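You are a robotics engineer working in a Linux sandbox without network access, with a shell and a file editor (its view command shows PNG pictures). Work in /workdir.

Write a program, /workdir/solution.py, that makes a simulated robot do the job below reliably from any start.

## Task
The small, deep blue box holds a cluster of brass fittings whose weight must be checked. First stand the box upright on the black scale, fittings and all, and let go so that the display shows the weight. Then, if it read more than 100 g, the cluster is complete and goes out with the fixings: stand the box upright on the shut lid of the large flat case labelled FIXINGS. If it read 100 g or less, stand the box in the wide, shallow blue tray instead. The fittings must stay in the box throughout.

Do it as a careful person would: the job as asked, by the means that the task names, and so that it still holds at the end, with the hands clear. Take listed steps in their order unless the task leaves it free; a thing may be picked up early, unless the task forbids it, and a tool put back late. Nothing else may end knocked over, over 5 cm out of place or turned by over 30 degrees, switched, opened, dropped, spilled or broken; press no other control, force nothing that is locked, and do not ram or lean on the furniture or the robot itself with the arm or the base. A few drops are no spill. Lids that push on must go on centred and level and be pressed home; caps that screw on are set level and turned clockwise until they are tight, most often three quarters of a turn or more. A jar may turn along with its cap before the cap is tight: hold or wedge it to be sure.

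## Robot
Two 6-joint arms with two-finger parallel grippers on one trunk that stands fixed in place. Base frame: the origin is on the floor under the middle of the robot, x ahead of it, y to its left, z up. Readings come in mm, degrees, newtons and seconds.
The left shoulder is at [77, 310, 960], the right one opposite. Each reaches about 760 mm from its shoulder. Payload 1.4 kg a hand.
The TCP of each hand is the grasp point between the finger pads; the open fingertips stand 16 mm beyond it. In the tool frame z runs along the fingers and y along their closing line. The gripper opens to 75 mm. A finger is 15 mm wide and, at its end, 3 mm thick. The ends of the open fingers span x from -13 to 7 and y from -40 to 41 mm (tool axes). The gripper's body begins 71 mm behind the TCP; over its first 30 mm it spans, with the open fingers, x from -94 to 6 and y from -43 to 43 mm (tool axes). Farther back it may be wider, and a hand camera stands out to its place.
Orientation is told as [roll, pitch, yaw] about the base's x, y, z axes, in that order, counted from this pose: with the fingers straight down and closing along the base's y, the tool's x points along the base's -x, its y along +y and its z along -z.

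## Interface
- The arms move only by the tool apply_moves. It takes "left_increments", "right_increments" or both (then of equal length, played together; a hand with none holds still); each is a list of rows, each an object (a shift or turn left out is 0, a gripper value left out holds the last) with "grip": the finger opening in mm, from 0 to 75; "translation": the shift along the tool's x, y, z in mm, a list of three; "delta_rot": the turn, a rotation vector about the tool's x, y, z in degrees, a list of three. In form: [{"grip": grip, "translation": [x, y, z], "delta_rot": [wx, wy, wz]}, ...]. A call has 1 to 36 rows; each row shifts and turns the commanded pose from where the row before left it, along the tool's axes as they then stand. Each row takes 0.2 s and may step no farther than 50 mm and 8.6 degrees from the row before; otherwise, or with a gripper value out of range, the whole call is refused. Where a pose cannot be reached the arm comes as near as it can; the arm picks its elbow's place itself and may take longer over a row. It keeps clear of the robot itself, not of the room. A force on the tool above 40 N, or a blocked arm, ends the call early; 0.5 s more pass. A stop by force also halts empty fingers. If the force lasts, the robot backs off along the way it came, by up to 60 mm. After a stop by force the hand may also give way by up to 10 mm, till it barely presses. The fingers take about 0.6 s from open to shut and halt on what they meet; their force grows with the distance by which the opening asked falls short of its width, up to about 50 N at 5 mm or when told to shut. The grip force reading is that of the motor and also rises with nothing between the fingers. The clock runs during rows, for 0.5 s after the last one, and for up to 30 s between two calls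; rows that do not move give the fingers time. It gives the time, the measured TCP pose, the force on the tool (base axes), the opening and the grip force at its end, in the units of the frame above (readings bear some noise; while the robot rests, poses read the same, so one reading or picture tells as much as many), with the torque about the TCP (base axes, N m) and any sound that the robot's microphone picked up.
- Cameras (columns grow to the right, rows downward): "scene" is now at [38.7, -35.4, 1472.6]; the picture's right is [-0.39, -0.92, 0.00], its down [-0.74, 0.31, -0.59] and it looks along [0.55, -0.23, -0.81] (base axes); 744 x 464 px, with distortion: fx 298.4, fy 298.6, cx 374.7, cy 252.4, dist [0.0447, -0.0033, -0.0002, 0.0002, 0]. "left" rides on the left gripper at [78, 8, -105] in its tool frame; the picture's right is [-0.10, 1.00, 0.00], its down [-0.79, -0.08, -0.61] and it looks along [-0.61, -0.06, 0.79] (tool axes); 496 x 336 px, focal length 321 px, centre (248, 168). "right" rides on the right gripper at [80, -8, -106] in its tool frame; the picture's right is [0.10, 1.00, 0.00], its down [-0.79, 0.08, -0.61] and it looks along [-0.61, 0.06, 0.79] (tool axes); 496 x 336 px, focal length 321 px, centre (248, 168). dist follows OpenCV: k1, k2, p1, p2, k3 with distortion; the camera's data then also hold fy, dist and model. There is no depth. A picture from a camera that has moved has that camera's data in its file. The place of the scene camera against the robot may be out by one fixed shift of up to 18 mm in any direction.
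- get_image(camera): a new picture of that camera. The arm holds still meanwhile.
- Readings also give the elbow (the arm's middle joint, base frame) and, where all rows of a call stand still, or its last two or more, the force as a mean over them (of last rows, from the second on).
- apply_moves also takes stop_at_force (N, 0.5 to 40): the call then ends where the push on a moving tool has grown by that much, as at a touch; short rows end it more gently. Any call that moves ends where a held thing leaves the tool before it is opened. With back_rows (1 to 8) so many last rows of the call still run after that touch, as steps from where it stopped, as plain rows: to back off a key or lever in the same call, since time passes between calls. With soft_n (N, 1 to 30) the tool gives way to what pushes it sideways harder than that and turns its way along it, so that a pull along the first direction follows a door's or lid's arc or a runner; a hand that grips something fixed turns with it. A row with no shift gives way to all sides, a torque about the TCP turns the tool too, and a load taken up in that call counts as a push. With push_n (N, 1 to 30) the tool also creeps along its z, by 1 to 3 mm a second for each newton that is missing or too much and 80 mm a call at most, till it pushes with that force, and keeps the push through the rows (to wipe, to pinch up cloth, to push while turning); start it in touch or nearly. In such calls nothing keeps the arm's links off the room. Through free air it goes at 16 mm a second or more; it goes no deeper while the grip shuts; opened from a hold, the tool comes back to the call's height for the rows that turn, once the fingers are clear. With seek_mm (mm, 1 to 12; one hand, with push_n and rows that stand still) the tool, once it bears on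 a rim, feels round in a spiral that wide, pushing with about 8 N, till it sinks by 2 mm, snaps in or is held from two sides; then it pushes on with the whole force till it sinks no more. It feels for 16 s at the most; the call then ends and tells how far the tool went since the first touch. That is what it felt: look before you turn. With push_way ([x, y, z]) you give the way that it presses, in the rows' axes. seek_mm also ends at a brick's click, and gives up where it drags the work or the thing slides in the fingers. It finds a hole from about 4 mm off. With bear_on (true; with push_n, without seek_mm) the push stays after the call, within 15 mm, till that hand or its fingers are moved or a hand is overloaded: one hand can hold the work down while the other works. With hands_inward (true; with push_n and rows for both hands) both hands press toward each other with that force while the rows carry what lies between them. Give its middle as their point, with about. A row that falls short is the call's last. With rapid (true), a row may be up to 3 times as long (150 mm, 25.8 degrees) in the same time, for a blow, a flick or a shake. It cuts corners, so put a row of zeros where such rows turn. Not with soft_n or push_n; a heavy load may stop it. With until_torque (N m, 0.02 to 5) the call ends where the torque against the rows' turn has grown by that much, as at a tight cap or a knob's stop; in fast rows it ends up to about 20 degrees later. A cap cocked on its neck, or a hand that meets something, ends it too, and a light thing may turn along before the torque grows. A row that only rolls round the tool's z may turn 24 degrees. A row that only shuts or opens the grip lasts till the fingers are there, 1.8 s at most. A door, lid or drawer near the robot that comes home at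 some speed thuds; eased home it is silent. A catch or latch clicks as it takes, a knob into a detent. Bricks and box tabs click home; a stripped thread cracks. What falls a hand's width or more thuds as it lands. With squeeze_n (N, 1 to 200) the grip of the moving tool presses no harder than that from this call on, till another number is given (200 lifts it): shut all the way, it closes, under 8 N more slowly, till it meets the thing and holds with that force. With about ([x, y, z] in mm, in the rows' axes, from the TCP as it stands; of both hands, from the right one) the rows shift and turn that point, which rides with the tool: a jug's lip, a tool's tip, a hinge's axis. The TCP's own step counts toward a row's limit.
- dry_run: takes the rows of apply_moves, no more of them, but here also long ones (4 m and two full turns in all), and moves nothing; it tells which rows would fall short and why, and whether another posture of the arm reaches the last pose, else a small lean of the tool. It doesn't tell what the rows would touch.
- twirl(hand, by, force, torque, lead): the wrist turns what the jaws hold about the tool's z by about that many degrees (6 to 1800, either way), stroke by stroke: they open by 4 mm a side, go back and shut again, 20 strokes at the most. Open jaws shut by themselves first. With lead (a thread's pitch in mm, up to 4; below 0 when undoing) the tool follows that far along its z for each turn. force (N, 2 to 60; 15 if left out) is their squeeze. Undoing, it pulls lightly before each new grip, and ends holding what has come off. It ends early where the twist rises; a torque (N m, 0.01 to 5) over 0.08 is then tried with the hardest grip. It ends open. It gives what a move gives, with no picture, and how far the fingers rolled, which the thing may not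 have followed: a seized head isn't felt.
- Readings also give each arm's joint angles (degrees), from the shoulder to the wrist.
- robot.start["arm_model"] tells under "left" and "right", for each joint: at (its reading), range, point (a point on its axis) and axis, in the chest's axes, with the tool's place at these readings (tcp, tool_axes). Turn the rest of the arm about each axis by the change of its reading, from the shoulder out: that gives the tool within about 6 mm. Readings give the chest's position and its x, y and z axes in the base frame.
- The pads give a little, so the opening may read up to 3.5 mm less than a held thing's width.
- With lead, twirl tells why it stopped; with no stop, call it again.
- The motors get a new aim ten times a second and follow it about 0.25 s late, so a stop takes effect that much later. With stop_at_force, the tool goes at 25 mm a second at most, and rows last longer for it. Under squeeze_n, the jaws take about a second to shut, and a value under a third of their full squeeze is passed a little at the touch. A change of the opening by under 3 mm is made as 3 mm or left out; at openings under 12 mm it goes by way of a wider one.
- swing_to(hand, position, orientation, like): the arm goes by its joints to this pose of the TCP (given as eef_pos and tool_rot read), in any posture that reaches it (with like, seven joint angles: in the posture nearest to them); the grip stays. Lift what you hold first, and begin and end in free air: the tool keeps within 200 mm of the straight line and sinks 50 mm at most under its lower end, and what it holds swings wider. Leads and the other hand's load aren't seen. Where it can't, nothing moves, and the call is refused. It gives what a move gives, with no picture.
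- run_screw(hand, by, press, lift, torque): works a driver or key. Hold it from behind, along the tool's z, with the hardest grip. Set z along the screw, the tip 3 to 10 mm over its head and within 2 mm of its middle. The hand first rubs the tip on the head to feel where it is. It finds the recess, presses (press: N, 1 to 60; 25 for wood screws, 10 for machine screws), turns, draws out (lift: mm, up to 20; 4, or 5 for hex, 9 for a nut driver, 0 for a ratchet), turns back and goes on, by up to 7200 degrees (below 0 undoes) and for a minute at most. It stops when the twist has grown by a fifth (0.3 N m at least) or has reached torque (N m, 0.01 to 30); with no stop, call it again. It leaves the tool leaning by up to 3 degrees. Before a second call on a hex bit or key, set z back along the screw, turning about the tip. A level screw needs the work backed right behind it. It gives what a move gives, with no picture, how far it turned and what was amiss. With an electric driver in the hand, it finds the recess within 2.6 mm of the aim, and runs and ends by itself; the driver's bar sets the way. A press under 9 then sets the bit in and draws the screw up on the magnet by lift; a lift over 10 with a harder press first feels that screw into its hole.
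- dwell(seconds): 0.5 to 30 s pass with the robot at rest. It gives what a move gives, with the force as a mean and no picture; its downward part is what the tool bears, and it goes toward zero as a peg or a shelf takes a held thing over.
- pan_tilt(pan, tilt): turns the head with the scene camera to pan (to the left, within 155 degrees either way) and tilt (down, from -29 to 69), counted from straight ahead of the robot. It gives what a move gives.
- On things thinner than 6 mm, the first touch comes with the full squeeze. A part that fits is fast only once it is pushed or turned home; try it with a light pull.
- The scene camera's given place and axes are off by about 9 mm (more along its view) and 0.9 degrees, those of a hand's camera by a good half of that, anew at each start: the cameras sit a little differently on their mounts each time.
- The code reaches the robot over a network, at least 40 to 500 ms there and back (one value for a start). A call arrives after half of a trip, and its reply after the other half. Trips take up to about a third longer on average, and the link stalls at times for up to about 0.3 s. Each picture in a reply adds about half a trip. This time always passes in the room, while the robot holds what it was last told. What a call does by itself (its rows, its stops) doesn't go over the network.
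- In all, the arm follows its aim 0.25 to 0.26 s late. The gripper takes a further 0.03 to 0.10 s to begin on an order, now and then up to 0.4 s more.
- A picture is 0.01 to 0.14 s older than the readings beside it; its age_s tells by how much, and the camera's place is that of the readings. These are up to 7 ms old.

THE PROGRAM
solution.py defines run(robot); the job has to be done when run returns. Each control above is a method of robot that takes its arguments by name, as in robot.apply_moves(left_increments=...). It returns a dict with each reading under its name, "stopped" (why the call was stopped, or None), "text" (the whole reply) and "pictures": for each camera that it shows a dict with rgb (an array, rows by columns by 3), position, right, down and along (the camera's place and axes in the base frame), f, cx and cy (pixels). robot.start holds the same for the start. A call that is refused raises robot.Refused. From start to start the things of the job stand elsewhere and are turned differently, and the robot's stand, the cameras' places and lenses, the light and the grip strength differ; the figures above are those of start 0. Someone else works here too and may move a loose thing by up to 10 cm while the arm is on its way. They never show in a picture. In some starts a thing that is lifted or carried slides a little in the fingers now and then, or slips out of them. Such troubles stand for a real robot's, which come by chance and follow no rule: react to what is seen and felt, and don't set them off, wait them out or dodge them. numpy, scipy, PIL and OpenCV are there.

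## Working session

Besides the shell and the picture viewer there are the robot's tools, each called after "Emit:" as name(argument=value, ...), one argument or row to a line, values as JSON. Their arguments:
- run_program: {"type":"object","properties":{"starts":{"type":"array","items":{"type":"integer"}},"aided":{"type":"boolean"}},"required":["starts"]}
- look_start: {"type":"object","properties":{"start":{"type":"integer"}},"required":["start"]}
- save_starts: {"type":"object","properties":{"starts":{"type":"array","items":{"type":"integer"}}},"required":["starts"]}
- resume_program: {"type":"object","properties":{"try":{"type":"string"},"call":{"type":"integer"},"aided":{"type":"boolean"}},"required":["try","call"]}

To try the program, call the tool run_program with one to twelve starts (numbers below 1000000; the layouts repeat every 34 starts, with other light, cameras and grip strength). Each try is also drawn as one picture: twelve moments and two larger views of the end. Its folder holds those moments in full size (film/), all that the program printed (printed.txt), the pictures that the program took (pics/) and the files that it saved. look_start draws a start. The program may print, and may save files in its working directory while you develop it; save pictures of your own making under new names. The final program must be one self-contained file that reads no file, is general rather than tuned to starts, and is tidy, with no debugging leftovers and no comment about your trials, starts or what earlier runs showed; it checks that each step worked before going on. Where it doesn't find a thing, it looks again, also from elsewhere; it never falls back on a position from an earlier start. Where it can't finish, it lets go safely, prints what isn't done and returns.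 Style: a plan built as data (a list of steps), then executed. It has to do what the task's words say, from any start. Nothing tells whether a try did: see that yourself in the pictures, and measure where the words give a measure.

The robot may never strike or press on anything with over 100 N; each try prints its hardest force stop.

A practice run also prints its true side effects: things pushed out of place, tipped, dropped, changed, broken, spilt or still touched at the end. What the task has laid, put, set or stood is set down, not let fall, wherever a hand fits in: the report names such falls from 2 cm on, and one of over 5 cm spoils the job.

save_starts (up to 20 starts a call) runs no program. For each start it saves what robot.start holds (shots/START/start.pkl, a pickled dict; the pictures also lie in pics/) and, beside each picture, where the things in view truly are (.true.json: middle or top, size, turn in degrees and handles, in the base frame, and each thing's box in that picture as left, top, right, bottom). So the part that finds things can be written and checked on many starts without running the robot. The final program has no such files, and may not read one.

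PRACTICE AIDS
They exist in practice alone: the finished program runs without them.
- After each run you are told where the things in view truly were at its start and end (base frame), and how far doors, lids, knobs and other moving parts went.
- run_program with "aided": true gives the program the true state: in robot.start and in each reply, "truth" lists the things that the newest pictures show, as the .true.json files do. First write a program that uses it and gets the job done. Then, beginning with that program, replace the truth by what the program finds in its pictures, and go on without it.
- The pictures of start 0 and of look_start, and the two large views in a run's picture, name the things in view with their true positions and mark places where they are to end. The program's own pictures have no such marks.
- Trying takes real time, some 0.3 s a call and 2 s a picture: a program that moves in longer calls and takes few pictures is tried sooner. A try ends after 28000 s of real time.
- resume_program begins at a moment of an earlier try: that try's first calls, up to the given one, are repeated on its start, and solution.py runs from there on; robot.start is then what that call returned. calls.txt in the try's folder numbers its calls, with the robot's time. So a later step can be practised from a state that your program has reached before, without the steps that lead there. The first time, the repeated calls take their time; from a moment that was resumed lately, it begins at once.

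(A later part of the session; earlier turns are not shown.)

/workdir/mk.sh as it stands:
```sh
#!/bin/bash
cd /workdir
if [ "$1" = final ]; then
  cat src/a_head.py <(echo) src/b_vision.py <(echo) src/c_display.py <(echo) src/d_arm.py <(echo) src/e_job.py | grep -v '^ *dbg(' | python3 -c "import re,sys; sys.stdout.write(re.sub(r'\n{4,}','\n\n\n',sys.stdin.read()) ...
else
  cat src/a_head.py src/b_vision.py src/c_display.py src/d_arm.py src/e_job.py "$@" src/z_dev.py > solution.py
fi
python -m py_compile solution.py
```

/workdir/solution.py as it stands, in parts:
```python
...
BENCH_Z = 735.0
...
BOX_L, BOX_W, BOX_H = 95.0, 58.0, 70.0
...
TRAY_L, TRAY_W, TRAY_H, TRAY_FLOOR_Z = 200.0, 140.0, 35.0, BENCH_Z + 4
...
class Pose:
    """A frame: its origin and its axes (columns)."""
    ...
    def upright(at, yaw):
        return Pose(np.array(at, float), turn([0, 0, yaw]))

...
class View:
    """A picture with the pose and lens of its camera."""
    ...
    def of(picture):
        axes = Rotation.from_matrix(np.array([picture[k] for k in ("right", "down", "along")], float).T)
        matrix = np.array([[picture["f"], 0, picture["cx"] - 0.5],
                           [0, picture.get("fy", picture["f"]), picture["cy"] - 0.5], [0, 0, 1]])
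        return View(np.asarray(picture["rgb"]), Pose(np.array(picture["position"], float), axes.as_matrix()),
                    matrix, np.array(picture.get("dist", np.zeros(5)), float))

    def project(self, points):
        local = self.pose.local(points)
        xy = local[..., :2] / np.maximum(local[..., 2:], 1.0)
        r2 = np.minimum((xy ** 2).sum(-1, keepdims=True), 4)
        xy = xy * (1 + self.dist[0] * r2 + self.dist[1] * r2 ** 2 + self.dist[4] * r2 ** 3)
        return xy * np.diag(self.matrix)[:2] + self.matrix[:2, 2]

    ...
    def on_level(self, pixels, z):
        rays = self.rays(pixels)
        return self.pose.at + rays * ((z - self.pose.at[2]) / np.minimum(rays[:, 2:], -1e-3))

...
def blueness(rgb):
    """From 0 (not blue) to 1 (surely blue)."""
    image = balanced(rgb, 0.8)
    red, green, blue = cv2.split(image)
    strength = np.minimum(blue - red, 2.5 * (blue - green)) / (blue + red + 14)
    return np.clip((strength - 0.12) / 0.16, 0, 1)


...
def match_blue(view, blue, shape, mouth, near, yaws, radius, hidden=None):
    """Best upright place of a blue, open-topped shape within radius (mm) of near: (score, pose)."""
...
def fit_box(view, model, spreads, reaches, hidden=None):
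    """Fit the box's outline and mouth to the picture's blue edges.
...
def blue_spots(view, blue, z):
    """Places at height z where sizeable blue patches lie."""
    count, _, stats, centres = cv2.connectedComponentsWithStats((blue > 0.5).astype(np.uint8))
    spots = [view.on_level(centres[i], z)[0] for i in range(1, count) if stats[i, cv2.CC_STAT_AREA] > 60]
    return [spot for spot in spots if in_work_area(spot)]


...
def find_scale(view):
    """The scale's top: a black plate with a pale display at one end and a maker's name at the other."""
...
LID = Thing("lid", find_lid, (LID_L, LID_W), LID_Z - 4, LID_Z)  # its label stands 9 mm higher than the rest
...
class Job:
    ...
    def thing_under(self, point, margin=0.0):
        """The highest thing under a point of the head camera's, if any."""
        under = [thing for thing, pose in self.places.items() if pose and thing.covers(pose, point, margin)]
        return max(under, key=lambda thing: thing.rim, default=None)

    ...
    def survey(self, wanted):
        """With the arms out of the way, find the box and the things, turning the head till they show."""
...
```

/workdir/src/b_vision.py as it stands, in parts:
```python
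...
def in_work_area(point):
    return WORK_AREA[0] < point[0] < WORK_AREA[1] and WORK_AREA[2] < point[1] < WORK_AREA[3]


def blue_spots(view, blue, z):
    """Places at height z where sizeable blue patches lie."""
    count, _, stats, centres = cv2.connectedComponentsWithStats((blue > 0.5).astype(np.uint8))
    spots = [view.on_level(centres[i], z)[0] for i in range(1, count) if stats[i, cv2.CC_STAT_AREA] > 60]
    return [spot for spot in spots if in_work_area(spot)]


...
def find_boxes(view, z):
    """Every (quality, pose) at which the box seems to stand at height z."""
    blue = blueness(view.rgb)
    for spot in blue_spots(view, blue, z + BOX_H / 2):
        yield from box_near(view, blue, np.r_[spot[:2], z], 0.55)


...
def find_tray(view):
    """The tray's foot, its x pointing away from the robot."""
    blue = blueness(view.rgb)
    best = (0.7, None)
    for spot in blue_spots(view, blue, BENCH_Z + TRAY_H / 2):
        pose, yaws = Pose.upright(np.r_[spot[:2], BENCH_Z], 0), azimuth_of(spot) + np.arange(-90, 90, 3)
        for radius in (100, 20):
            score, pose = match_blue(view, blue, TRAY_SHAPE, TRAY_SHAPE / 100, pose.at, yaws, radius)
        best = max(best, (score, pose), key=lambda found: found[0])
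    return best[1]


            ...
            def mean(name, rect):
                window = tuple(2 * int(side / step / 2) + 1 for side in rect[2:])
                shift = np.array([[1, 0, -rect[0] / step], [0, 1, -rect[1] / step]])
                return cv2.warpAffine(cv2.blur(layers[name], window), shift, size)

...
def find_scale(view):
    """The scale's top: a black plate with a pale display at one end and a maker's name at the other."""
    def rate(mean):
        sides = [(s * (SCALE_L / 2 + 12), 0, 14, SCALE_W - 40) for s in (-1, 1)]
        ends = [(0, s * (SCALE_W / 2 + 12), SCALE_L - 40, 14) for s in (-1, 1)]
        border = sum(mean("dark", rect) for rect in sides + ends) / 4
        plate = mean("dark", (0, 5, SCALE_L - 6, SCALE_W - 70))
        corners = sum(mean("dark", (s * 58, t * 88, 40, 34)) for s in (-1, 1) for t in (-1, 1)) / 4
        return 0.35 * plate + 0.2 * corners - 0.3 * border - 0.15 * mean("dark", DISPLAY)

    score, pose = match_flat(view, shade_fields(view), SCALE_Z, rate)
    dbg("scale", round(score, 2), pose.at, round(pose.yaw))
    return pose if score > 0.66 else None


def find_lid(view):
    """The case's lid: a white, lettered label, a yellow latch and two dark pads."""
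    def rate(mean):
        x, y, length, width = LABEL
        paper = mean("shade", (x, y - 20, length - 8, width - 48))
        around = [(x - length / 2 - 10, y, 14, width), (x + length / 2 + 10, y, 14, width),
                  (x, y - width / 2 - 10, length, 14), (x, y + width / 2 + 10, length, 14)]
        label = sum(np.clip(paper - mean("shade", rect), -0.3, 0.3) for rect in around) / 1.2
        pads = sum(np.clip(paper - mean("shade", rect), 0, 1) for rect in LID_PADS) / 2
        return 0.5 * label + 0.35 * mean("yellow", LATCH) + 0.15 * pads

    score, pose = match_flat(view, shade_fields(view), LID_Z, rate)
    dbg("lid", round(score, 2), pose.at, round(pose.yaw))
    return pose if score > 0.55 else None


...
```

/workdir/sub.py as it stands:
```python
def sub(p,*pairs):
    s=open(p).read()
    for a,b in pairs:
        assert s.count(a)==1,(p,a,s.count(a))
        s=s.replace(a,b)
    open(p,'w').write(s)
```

```bash
cd /workdir && cat > t60.py <<'EOF'
import sys,json,glob,numpy as np,cv2
from PIL import Image
import solution as S
def load(p):
    d=json.load(open(p[:-4]+'.json')); d['rgb']=np.array(Image.open(p).convert('RGB')); return S.View.of(d)
if __name__=='__main__':
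    run=sys.argv[1]
    ims=[]
    for n in sys.argv[2].split(','):
        v=load(f'runs/{run}/pics/{n}_scene.png')
        blue=S.blueness(v.rgb)
        print(n,'scale',S.find_scale(v) and S.find_scale(v).at.round())
        for z in (S.BENCH_Z,S.SCALE_Z,S.LID.floor):
            for spot in S.blue_spots(v,blue,z+S.BOX_H/2):
                pose=S.Pose.upright(np.r_[spot[:2],z],0)
                for radius in (60,20):
                    score,pose=S.match_blue(v,blue,S.BOX_SHAPE,S.BOX_MOUTH,pose.at,np.arange(0,180,10),radius)
                model=lambda x: S.Pose.upright(pose.at+[x[0],x[1],0],pose.yaw+x[2])
                x,share=S.fit_box(v,model,np.array([20.,20,20]),(3,2,2))
                print('   z',z,'spot',spot.round(),'score %.2f share %.2f'%(score,share),model(x).at.round(),round(model(x).yaw))
        c=v.project(np.array(eval(sys.argv[3]),float)).astype(int)
        crop=lambda im: cv2.resize(im[max(c[1]-60,0):c[1]+60,max(c[0]-70,0):c[0]+70],(420,360),interpolation=cv2.INTER_CUBIC)
        ims.append(np.vstack([crop(v.rgb),crop(np.dstack([(blue*255).astype(np.uint8)]*3))]))
    Image.fromarray(np.hstack(ims)).save('look60.png')
EOF
python3 t60.py 026_start210 209,211,213 "[670,230,780]"
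```

```text
209 scale None
   z 735.0 spot [745. 365. 770.] score 0.43 share 0.43 [772. 381. 735.] 138
   z 753.0 spot [727. 356. 788.] score 0.43 share 0.42 [753. 374. 753.] 137
   z 806.0 spot [674. 329. 841.] score 0.49 share 0.47 [733. 410. 806.] 139
211 scale [  99. -348.  753.]
   z 735.0 spot [746. 374. 770.] score 0.42 share 0.44 [795. 383. 735.] 47
   z 753.0 spot [728. 364. 788.] score 0.41 share 0.41 [777. 375. 753.] 48
   z 806.0 spot [675. 334. 841.] score 0.41 share 0.41 [709. 340. 806.] 130
213 scale None
   z 735.0 spot [792. 414. 770.] score 0.47 share 0.53 [817. 465. 735.] 139
   z 735.0 spot [668. 258. 770.] score 0.62 share 1.00 [677. 261. 735.] 173
   z 753.0 spot [773. 405. 788.] score 0.48 share 0.46 [798. 452. 753.] 138
   z 753.0 spot [652. 253. 788.] score 0.68 share 1.00 [661. 255. 753.] 174
   z 806.0 spot [717. 377. 841.] score 0.49 share 0.52 [739. 413. 806.] 138
   z 806.0 spot [605. 236. 841.] score 0.80 share 0.91 [618. 240. 806.] 179
```

View /workdir/look60.png

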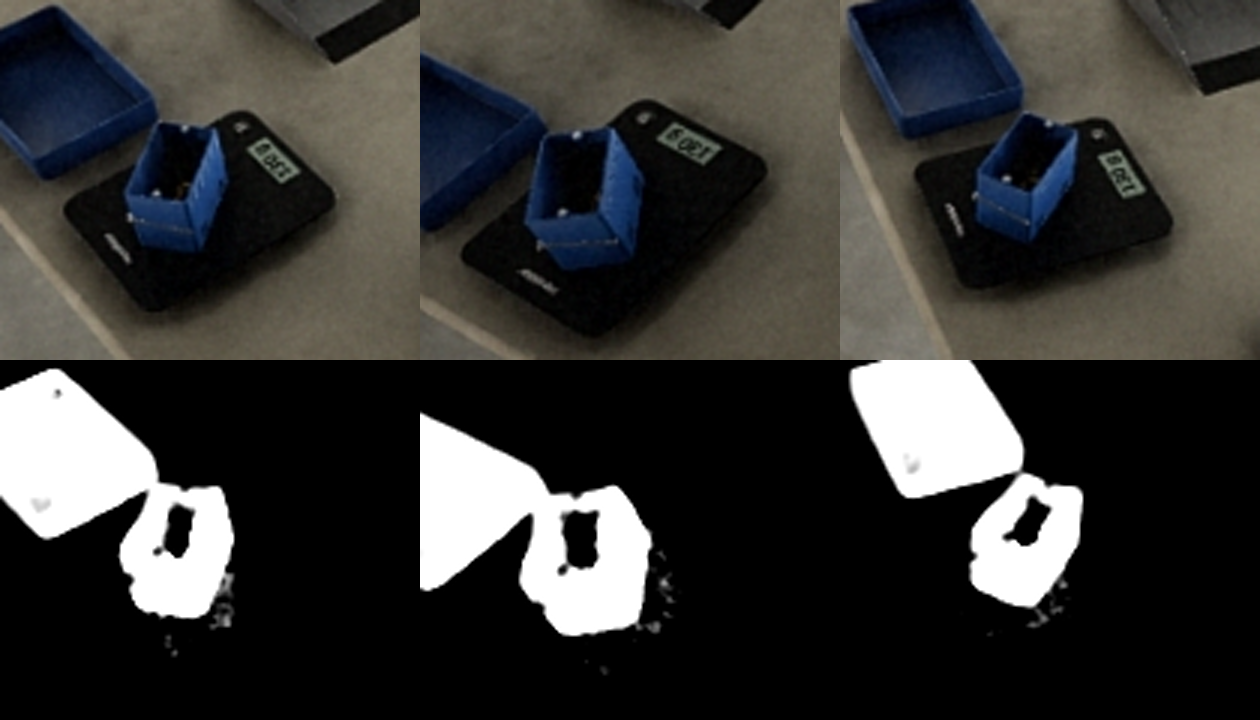

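```bash
cd /workdir && cat > t61.py <<'EOF'
import glob,re
for d in sorted(glob.glob('runs/0[12]*_start*')):
    try: L=[l.split() for l in open(d+'/calls.txt')]
    except: continue
    names=[l[3] if len(l)>3 else '' for l in L]
    s=''.join({'pan_tilt':'P','get_image':'i'}.get(n,'.') for n in names)
    g=[len(m.group(0))//2 for m in re.finditer(r'(Pi)+',s)]
    if g and max(g)>2: print(d,g)
EOF
python3 t61.py; nproc; cat sub.py; ls
```

```text
runs/010_start16 [1, 5, 1, 1, 1, 1]
runs/010_start17 [1, 3, 1]
runs/014_start17 [1, 4, 1, 1, 2, 1, 1, 1]
runs/016_start108 [1, 1, 6, 1, 1]
runs/016_start111 [1, 4, 2, 1]
runs/019_start17 [1, 6, 2, 1]
runs/022_start0 [1, 2, 65]
runs/022_start1 [1, 2, 67]
runs/022_start16 [1, 16]
runs/022_start2 [1, 2, 75]
runs/023_start10 [1, 16]
runs/023_start24 [1, 1, 1, 1, 16]
runs/024_start125 [1, 4, 2, 1]
runs/026_start210 [1, 1, 1, 1, 1, 1, 6, 2, 1]
2
def sub(p,*pairs):
    s=open(p).read()
    for a,b in pairs:
        assert s.count(a)==1,(p,a,s.count(a))
        s=s.replace(a,b)
    open(p,'w').write(s)
__pycache__
e1.py
e10.py
e11.py
e2.py
e3.py
e4.py
e5.py
kin.py
lag.py
ld.py
look60.png
mk.sh
moved.py
pics
replay.py
runs
sheet.py
shots
sn.py
snaps.py
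solution.py
solution_v2_final.py
src
src_old
src_v1
src_v2
src_v3
start0
sub.py
summ.py
t1.py
t10.py
t11.py
t12.py
t13.py
t14.py
t15.py
t16.py
t2.py
t20.py
t21.py
t22.py
t23.py
t24.py
t25.py
t26.py
t27.py
t28.py
t29.py
t3.py
t30.py
t31.py
t32.py
t33.py
t4.py
t40.py
t41.py
t42.py
t43.py
t44.py
t45.py
t46.py
t47.py
t48.py
t49.py
t5.py
t50.py
t51.py
t52.py
t6.py
t60.py
t61.py
t7.py
t8.py
t9.py
tab.py
tab2.py
tr.py
v
vis.py
```

```bash
cd /workdir && cp solution.py solution_v4_final.py && rm -rf src_v4 && cp -r src src_v4 && python3 - <<'EOF'
from sub import sub
sub('src/b_vision.py',
('''def blue_spots(view, blue, z):
    """Places at height z where sizeable blue patches lie."""
    count, _, stats, centres = cv2.connectedComponentsWithStats((blue > 0.5).astype(np.uint8))
    spots = [view.on_level(centres[i], z)[0] for i in range(1, count) if stats[i, cv2.CC_STAT_AREA] > 60]
    return [spot for spot in spots if in_work_area(spot)]
''','''def blue_spots(view, blue, z, reach):
    """Places at height z on sizeable blue patches; a patch that spreads beyond the reach may be several things."""
    count, labels, stats, centres = cv2.connectedComponentsWithStats((blue > 0.5).astype(np.uint8))
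    for i in 1 + np.flatnonzero(stats[1:count, cv2.CC_STAT_AREA] > 60):
        spot, rest = view.on_level(centres[i], z)[0], view.on_level(np.argwhere(labels == i)[:, ::-1], z)
        while in_work_area(spot):
            yield spot
            gaps = np.linalg.norm(rest - spot, axis=1)
            farthest, rest = rest[gaps.argmax()], rest[gaps > reach]
            if len(rest) < 60:
                break
            spot = rest[np.linalg.norm(rest - farthest, axis=1) < reach].mean(0)
'''),
('blue_spots(view, blue, z + BOX_H / 2):','blue_spots(view, blue, z + BOX_H / 2, BOX_L):'),
('blue_spots(view, blue, BENCH_Z + TRAY_H / 2):','blue_spots(view, blue, BENCH_Z + TRAY_H / 2, TRAY_L):'),
)
EOF
./mk.sh final && cat > t62.py <<'EOF'
import sys,glob,re,json,time,os,pickle,numpy as np
from PIL import Image
from multiprocessing import Pool
import cv2; cv2.setNumThreads(1)
import solution as N, solution_v4_final as O
def load(S,p):
    d=json.load(open(p[:-4]+'.json')); d['rgb']=np.array(Image.open(p).convert('RGB')); return S.View.of(d)
def surveys(d):
    names=[(l.split()+['']*4)[3] for l in open(d+'/calls.txt')]
    gets=[i for i,n in enumerate(names) if n=='get_image']
    pics=sorted(p for p in glob.glob(d+'/pics/*.png') if not os.path.basename(p).startswith('000'))
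    if len(pics)!=len(gets): return []
    return [p for p,i in zip(pics,gets) if names[i-1]=='pan_tilt']
def one(p):
    out={}
    for k,S in (('old',O),('new',N)):
        v=load(S,p); t=time.process_time()
        out[k]={z:sorted([(round(q,2),*b.at[:2].round(),round(b.yaw)%180) for q,b in S.find_boxes(v,z)],reverse=True) for z in (735.,753.,806.)}
        tr=S.find_tray(v); out[k+'tray']=tr and (*tr.at[:2].round(),round(tr.yaw)); out[k+'t']=time.process_time()-t
    return p,out
if __name__=='__main__':
    P=[p for g in sys.argv[1:] for d in sorted(glob.glob('runs/'+g)) for p in surveys(d)]
    print(len(P),flush=True)
    with Pool(2) as pool: R=pool.map(one,P,chunksize=4)
    pickle.dump(R,open('t62.pkl','wb'))
EOF
(time python3 t62.py '010_start1[67]' '014*' '016*' '019*' '024*' '026*') 2>&1 | tail -5
```

```text
380

real	5m23.434s
user	10m22.018s
sys	0m17.073s
```

```bash
cd /workdir && cat > t63.py <<'EOF'
import pickle,numpy as np
R=pickle.load(open('t62.pkl','rb'))
print('time old/new',np.mean([o['oldt'] for p,o in R]),np.mean([o['newt'] for p,o in R]))
f=lambda L:[tuple(float(x) for x in t) for t in L]
for p,o in R:
    msg=[]
    for z in (735.,753.,806.):
        a,b=o['old'][z],o['new'][z]
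        if bool(a)!=bool(b) or (a and np.hypot(a[0][1]-b[0][1],a[0][2]-b[0][2])>4): msg.append((z,f(a),f(b)))
        elif b and any(np.hypot(t[1]-b[0][1],t[2]-b[0][2])>15 for t in b): msg.append(('extra',z,f(a),f(b)))
    if not any(o['new'].values()): msg.append('NONE')
    a,b=o['oldtray'],o['newtray']
    if bool(a)!=bool(b) or (a and np.hypot(a[0]-b[0],a[1]-b[1])>6): msg.append(('tray',a,b))
    if msg: print(p[5:-10].replace('/pics',''),*msg)
EOF
python3 t63.py | cut -c1-260
```

```text
time old/new 0.6978119778842099 0.9574411800473687
010_start16/057 NONE
010_start16/059 NONE
010_start16/061 NONE
010_start16/063 NONE
010_start16/065 NONE
010_start17/062 (735.0, [], [(1.6, 756.0, 247.0, 172.0), (1.58, 756.0, 248.0, 172.0)]) (753.0, [], [(1.67, 738.0, 241.0, 174.0), (1.64, 738.0, 241.0, 174.0)])
010_start17/064 (735.0, [], [(1.62, 758.0, 242.0, 172.0), (1.61, 758.0, 242.0, 172.0)]) (753.0, [], [(1.68, 740.0, 235.0, 174.0), (1.65, 740.0, 235.0, 174.0)]) (806.0, [], [(1.39, 692.0, 217.0, 0.0)])
014_start11/064 (735.0, [], [(1.51, 700.0, 284.0, 178.0)])
014_start17/062 (735.0, [], [(1.61, 758.0, 249.0, 172.0), (1.6, 758.0, 249.0, 172.0)]) (753.0, [], [(1.65, 741.0, 243.0, 174.0), (1.63, 741.0, 243.0, 173.0)])
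014_start17/064 (735.0, [], [(1.56, 760.0, 244.0, 172.0), (1.56, 760.0, 244.0, 172.0)]) (753.0, [], [(1.64, 743.0, 237.0, 174.0), (1.63, 743.0, 237.0, 174.0)]) (806.0, [], [(1.5, 694.0, 218.0, 0.0)])
014_start17/068 (735.0, [], [(1.61, 759.0, 248.0, 172.0), (1.59, 759.0, 249.0, 172.0)])
014_start17/091 (735.0, [], [(1.63, 744.0, 249.0, 172.0), (1.62, 744.0, 249.0, 172.0)])
014_start23/066 (735.0, [], [(1.61, 605.0, 236.0, 172.0), (1.6, 605.0, 236.0, 172.0)])
014_start23/068 (735.0, [], [(1.63, 605.0, 236.0, 172.0), (1.6, 605.0, 236.0, 172.0)])
016_start108/098 (735.0, [], [(1.58, 681.0, 273.0, 172.0)]) (753.0, [], [(1.66, 665.0, 267.0, 174.0), (1.62, 665.0, 267.0, 174.0)])
016_start108/100 (735.0, [], [(1.6, 680.0, 267.0, 173.0), (1.58, 680.0, 267.0, 173.0)]) (753.0, [], [(1.62, 664.0, 259.0, 175.0), (1.62, 664.0, 259.0, 174.0)]) (806.0, [], [(1.53, 623.0, 240.0, 1.0)])
016_start108/104 (735.0, [], [(1.58, 680.0, 273.0, 173.0)]) (753.0, [], [(1.65, 664.0, 267.0, 174.0), (1.65, 664.0, 267.0, 174.0)])
016_start108/106 (735.0, [], [(1.59, 680.0, 266.0, 173.0), (1.59, 680.0, 266.0, 173.0)]) (753.0, [], [(1.63, 664.0, 259.0, 175.0), (1.62, 664.0, 259.0, 175.0)]) (806.0, [], [(1.49, 622.0, 239.0, 1.0)])
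016_start111/061 (735.0, [], [(1.65, 694.0, 204.0, 169.0), (1.65, 694.0, 204.0, 169.0)]) (753.0, [], [(1.7, 678.0, 199.0, 171.0)])
016_start111/063 (735.0, [], [(1.67, 688.0, 207.0, 170.0), (1.65, 688.0, 207.0, 170.0)]) (753.0, [], [(1.66, 672.0, 201.0, 171.0), (1.66, 672.0, 201.0, 171.0)]) (806.0, [], [(1.56, 624.0, 184.0, 178.0)])
019_start17/064 (735.0, [], [(1.59, 758.0, 249.0, 173.0), (1.57, 758.0, 249.0, 173.0)]) (753.0, [], [(1.63, 740.0, 242.0, 175.0), (1.61, 741.0, 242.0, 174.0)])
019_start17/066 (735.0, [], [(1.6, 760.0, 243.0, 173.0), (1.59, 760.0, 243.0, 173.0)]) (753.0, [], [(1.68, 742.0, 236.0, 175.0), (1.67, 742.0, 237.0, 175.0)]) (806.0, [], [(1.5, 695.0, 218.0, 0.0)])
019_start17/070 (735.0, [], [(1.61, 758.0, 249.0, 173.0), (1.58, 758.0, 249.0, 173.0)]) (753.0, [], [(1.64, 740.0, 243.0, 175.0), (1.64, 740.0, 243.0, 175.0)])
019_start17/072 (735.0, [], [(1.57, 760.0, 243.0, 173.0), (1.56, 760.0, 243.0, 174.0)]) (753.0, [], [(1.64, 742.0, 237.0, 175.0), (1.6, 742.0, 237.0, 175.0)]) (806.0, [], [(1.42, 695.0, 218.0, 1.0)])
024_start125/072 (753.0, [], [(1.6, 629.0, 235.0, 172.0), (1.58, 629.0, 235.0, 172.0)])
024_start125/074 (753.0, [], [(1.55, 626.0, 230.0, 172.0), (1.54, 626.0, 230.0, 172.0)]) (806.0, [], [(1.45, 586.0, 212.0, 0.0)])
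026_start210/209 (735.0, [], [(1.62, 673.0, 266.0, 173.0), (1.61, 673.0, 266.0, 173.0)]) (753.0, [], [(1.66, 657.0, 260.0, 174.0), (1.66, 657.0, 260.0, 174.0)]) (806.0, [], [(1.57, 615.0, 241.0, 0.0)])
026_start210/211 (735.0, [], [(1.63, 671.0, 270.0, 173.0), (1.62, 671.0, 270.0, 173.0)]) (753.0, [], [(1.68, 655.0, 262.0, 175.0), (1.68, 655.0, 262.0, 175.0)]) (806.0, [], [(1.46, 612.0, 241.0, 2.0)])
026_start210/215 (735.0, [], [(1.63, 673.0, 266.0, 173.0), (1.62, 673.0, 266.0, 173.0)]) (753.0, [], [(1.7, 657.0, 260.0, 174.0), (1.67, 657.0, 260.0, 174.0)]) (806.0, [], [(1.68, 615.0, 241.0, 0.0)])
026_start210/217 (735.0, [], [(1.62, 671.0, 270.0, 173.0), (1.6, 671.0, 270.0, 173.0)]) (753.0, [], [(1.69, 655.0, 262.0, 175.0), (1.69, 655.0, 262.0, 175.0)]) (806.0, [], [(1.5, 614.0, 242.0, 1.0)])
```

```bash
cd /workdir && cat runs/010_start16/printed.txt | head; python3 t60.py 010_start16 057,059,061 "[690,230,780]" 2>&1 | head -3; sed -i 's/S.blue_spots(v,blue,z+S.BOX_H\/2)/S.blue_spots(v,blue,z+S.BOX_H\/2,S.BOX_L)/' t60.py; python3 t60.py 010_start16 057,059,061 "[690,230,780]"
```

```text
The scale reads 130 g.
Setback: no upright box is to be seen.
Setback: the box is not between the fingers.
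Setback: the box is not between the fingers.
Setback: the box is not between the fingers.
Setback: the box is not between the fingers.
Stopped: it went amiss at every attempt. Not done: stand the box on the FIXINGS case
057 scale [1001.  140.  753.]
Traceback (most recent call last):
  File "/workdir/t60.py", line 14, in <module>
057 scale [1001.  140.  753.]
   z 735.0 spot [913. 415. 770.] score 0.52 share 0.66 [892. 448. 735.] 49
   z 735.0 spot [1004.  453.  770.] score 0.50 share 0.59 [893. 448. 735.] 53
   z 735.0 spot [885. 318. 770.] score 0.45 share 0.49 [910. 374. 735.] 126
   z 735.0 spot [696. 191. 770.] score 0.25 share 0.00 [725. 209. 735.] 20
   z 753.0 spot [891. 405. 788.] score 0.52 share 0.62 [872. 434. 753.] 51
   z 753.0 spot [981. 443. 788.] score 0.51 share 0.62 [871. 433. 753.] 52
   z 753.0 spot [864. 307. 788.] score 0.45 share 0.38 [887. 371. 753.] 119
   z 753.0 spot [679. 186. 788.] score 0.25 share 0.00 [711. 204. 753.] 20
   z 806.0 spot [825. 374. 841.] score 0.53 share 0.54 [806. 393. 806.] 55
   z 806.0 spot [921. 399. 841.] score 0.52 share 0.53 [818. 408. 806.] 50
   z 806.0 spot [630. 173. 841.] score 0.23 share 0.00 [656. 193. 806.] 20
059 scale [985. 156. 753.]
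   z 735.0 spot [912. 424. 770.] score 0.54 share 0.46 [903. 465. 735.] 48
   z 735.0 spot [896. 318. 770.] score 0.50 share 0.57 [932. 401. 735.] 44
   z 735.0 spot [937. 518. 770.] score 0.54 share 0.53 [888. 449. 735.] 56
   z 735.0 spot [707. 208. 770.] score 0.27 share 0.00 [741. 214. 735.] 20
   z 753.0 spot [890. 413. 788.] score 0.54 share 0.54 [887. 432. 753.] 137
   z 753.0 spot [873. 307. 788.] score 0.49 share 0.49 [907. 390. 753.] 44
   z 753.0 spot [911. 509. 788.] score 0.54 share 0.53 [887. 432. 753.] 137
   z 753.0 spot [690. 202. 788.] score 0.27 share 0.00 [726. 208. 753.] 20
   z 806.0 spot [824. 379. 841.] score 0.60 share 0.61 [813. 396. 806.] 133
   z 806.0 spot [806. 277. 841.] score 0.50 share 0.40 [836. 363. 806.] 124
   z 806.0 spot [640. 184. 841.] score 0.25 share 0.00 [677. 194. 806.] 20
061 scale None
   z 735.0 spot [908. 403. 770.] score 0.51 share 0.47 [902. 352. 735.] 119
   z 735.0 spot [1001.  450.  770.] score 0.47 share 0.54 [924. 448. 735.] 136
   z 735.0 spot [863. 313. 770.] score 0.50 share 0.49 [902. 352. 735.] 119
   z 753.0 spot [886. 394. 788.] score 0.51 share 0.50 [883. 343. 753.] 119
   z 753.0 spot [977. 442. 788.] score 0.48 share 0.56 [876. 434. 753.] 49
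   z 753.0 spot [844. 301. 788.] score 0.51 share 0.48 [881. 344. 753.] 119
   z 806.0 spot [821. 367. 841.] score 0.52 share 0.53 [821. 326. 806.] 121
   z 806.0 spot [907. 415. 841.] score 0.50 share 0.43 [835. 397. 806.] 136
   z 806.0 spot [784. 273. 841.] score 0.51 share 0.49 [821. 326. 806.] 121
```

View /workdir/look60.png

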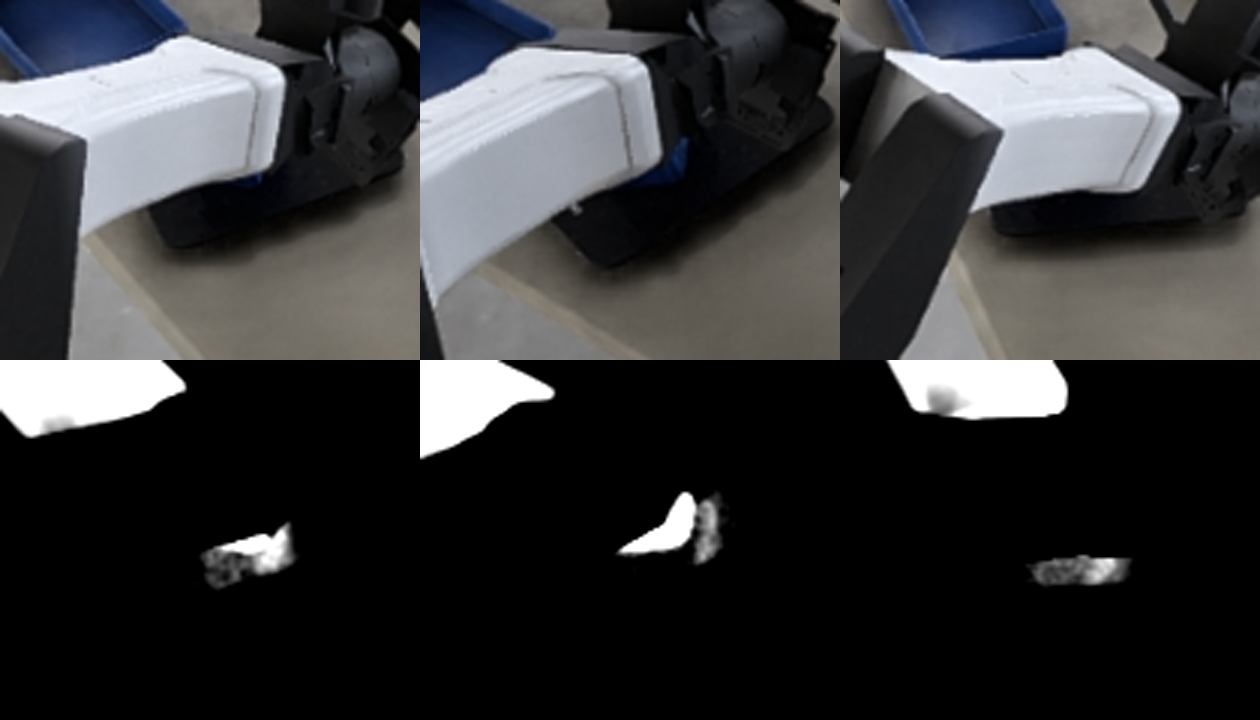

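```bash
cd /workdir && python3 - <<'EOF'
from sub import sub
sub('src/b_vision.py',
('return pose if score > 0.66 else None','return pose if score > 0.66 and in_work_area(pose.at) else None'),
('return pose if score > 0.55 else None','return pose if score > 0.55 and in_work_area(pose.at) else None'))
EOF
./mk.sh final; ls runs | cut -d_ -f1 | uniq -c | tr '\n' ';'; echo
cat > t64.py <<'EOF'
import sys,glob,numpy as np
import solution as S
from t62 import surveys,load
class J(S.Job):
    def __init__(s): s.sightings={}; s.places={}; s.robot=s; s.queue=[]
    def park(s): pass
    def pan_tilt(s,**k): pass
    def head_view(s): s.n+=1; return s.view
for d in sorted(sum((glob.glob('runs/'+g) for g in sys.argv[1:]),[])):
    P=surveys(d); j=J(); out=[]
    for p in P[:6]:
        j.view=load(S,p); j.n=0; S.HEAD_TURNS=((0,0),)
        try: j.survey(S.SCALE); t=j.thing_under(j.box_seen.at); out.append(f"{t.name if t else 'bench'}{j.box_seen.at.round().astype(int).tolist()}")
        except S.Setback as e: out.append('none')
    print(d[5:],*out,flush=True)
EOF
python3 t64.py '022*' > a.txt & python3 t64.py '023*' > b.txt; wait; cat a.txt b.txt
```

```text
      1 002;      1 004;      4 005;      1 006;      1 007;      2 008;      1 009;      8 010;      4 011;      2 012;      6 013;     12 014;     12 015;     12 016;      3 017;      1 018;     10 019;     12 020;      1 021;      4 022;      3 023;     12 024;     10 025;     12 026;
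022_start0 bench[494, 88, 735] scale[671, 126, 753] scale[671, 126, 753] tray[818, 349, 739] tray[813, 341, 739] tray[814, 357, 739]
022_start1 bench[475, 177, 735] scale[577, 301, 753] scale[577, 301, 753] tray[787, 448, 739] tray[785, 454, 739] tray[794, 447, 739]
022_start16 bench[598, 129, 735] scale[759, 220, 753] scale[759, 220, 753] scale[760, 220, 753] scale[759, 220, 753] scale[759, 220, 753]
022_start2 bench[484, 92, 735] scale[725, 119, 753] scale[725, 119, 753] tray[801, 355, 739] tray[802, 359, 739] tray[796, 352, 739]
023_start10 bench[469, 153, 735] scale[585, 234, 753] scale[585, 234, 753] scale[585, 234, 753] scale[585, 234, 753] scale[585, 234, 753]
023_start18 bench[494, 105, 735] scale[612, 211, 753] scale[612, 211, 753] tray[786, 367, 739]
023_start24 bench[507, 164, 735] bench[509, 165, 735] bench[511, 166, 735] bench[513, 168, 735] scale[715, 226, 753] scale[715, 226, 753]
```

```bash
cd /workdir && ./mk.sh final && awk 'length>120' solution.py; grep -n "dbg\|truth\|^LIMIT_G\|open(" solution.py; python3 -m py_compile solution.py && diff solution_v4_final.py solution.py; md5sum solution.py
```

```text
30:LIMIT_G = 100
315,319c315,326
< def blue_spots(view, blue, z):
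<     """Places at height z where sizeable blue patches lie."""
<     count, _, stats, centres = cv2.connectedComponentsWithStats((blue > 0.5).astype(np.uint8))
<     spots = [view.on_level(centres[i], z)[0] for i in range(1, count) if stats[i, cv2.CC_STAT_AREA] > 60]
<     return [spot for spot in spots if in_work_area(spot)]
---
> def blue_spots(view, blue, z, reach):
>     """Places at height z on sizeable blue patches; a patch that spreads beyond the reach may be several things."""
>     count, labels, stats, centres = cv2.connectedComponentsWithStats((blue > 0.5).astype(np.uint8))
>     for i in 1 + np.flatnonzero(stats[1:count, cv2.CC_STAT_AREA] > 60):
>         spot, rest = view.on_level(centres[i], z)[0], view.on_level(np.argwhere(labels == i)[:, ::-1], z)
>         while in_work_area(spot):
>             yield spot
>             gaps = np.linalg.norm(rest - spot, axis=1)
>             farthest, rest = rest[gaps.argmax()], rest[gaps > reach]
>             if len(rest) < 60:
>                 break
>             spot = rest[np.linalg.norm(rest - farthest, axis=1) < reach].mean(0)
340c347
<     for spot in blue_spots(view, blue, z + BOX_H / 2):
---
>     for spot in blue_spots(view, blue, z + BOX_H / 2, BOX_L):
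356c363
<     for spot in blue_spots(view, blue, BENCH_Z + TRAY_H / 2):
---
>     for spot in blue_spots(view, blue, BENCH_Z + TRAY_H / 2, TRAY_L):
423c430
<     return pose if score > 0.66 else None
---
>     return pose if score > 0.66 and in_work_area(pose.at) else None
438c445
<     return pose if score > 0.55 else None
---
>     return pose if score > 0.55 and in_work_area(pose.at) else None
4aedf832fe7c05bf272ef2bdc386ab4e  solution.py
```

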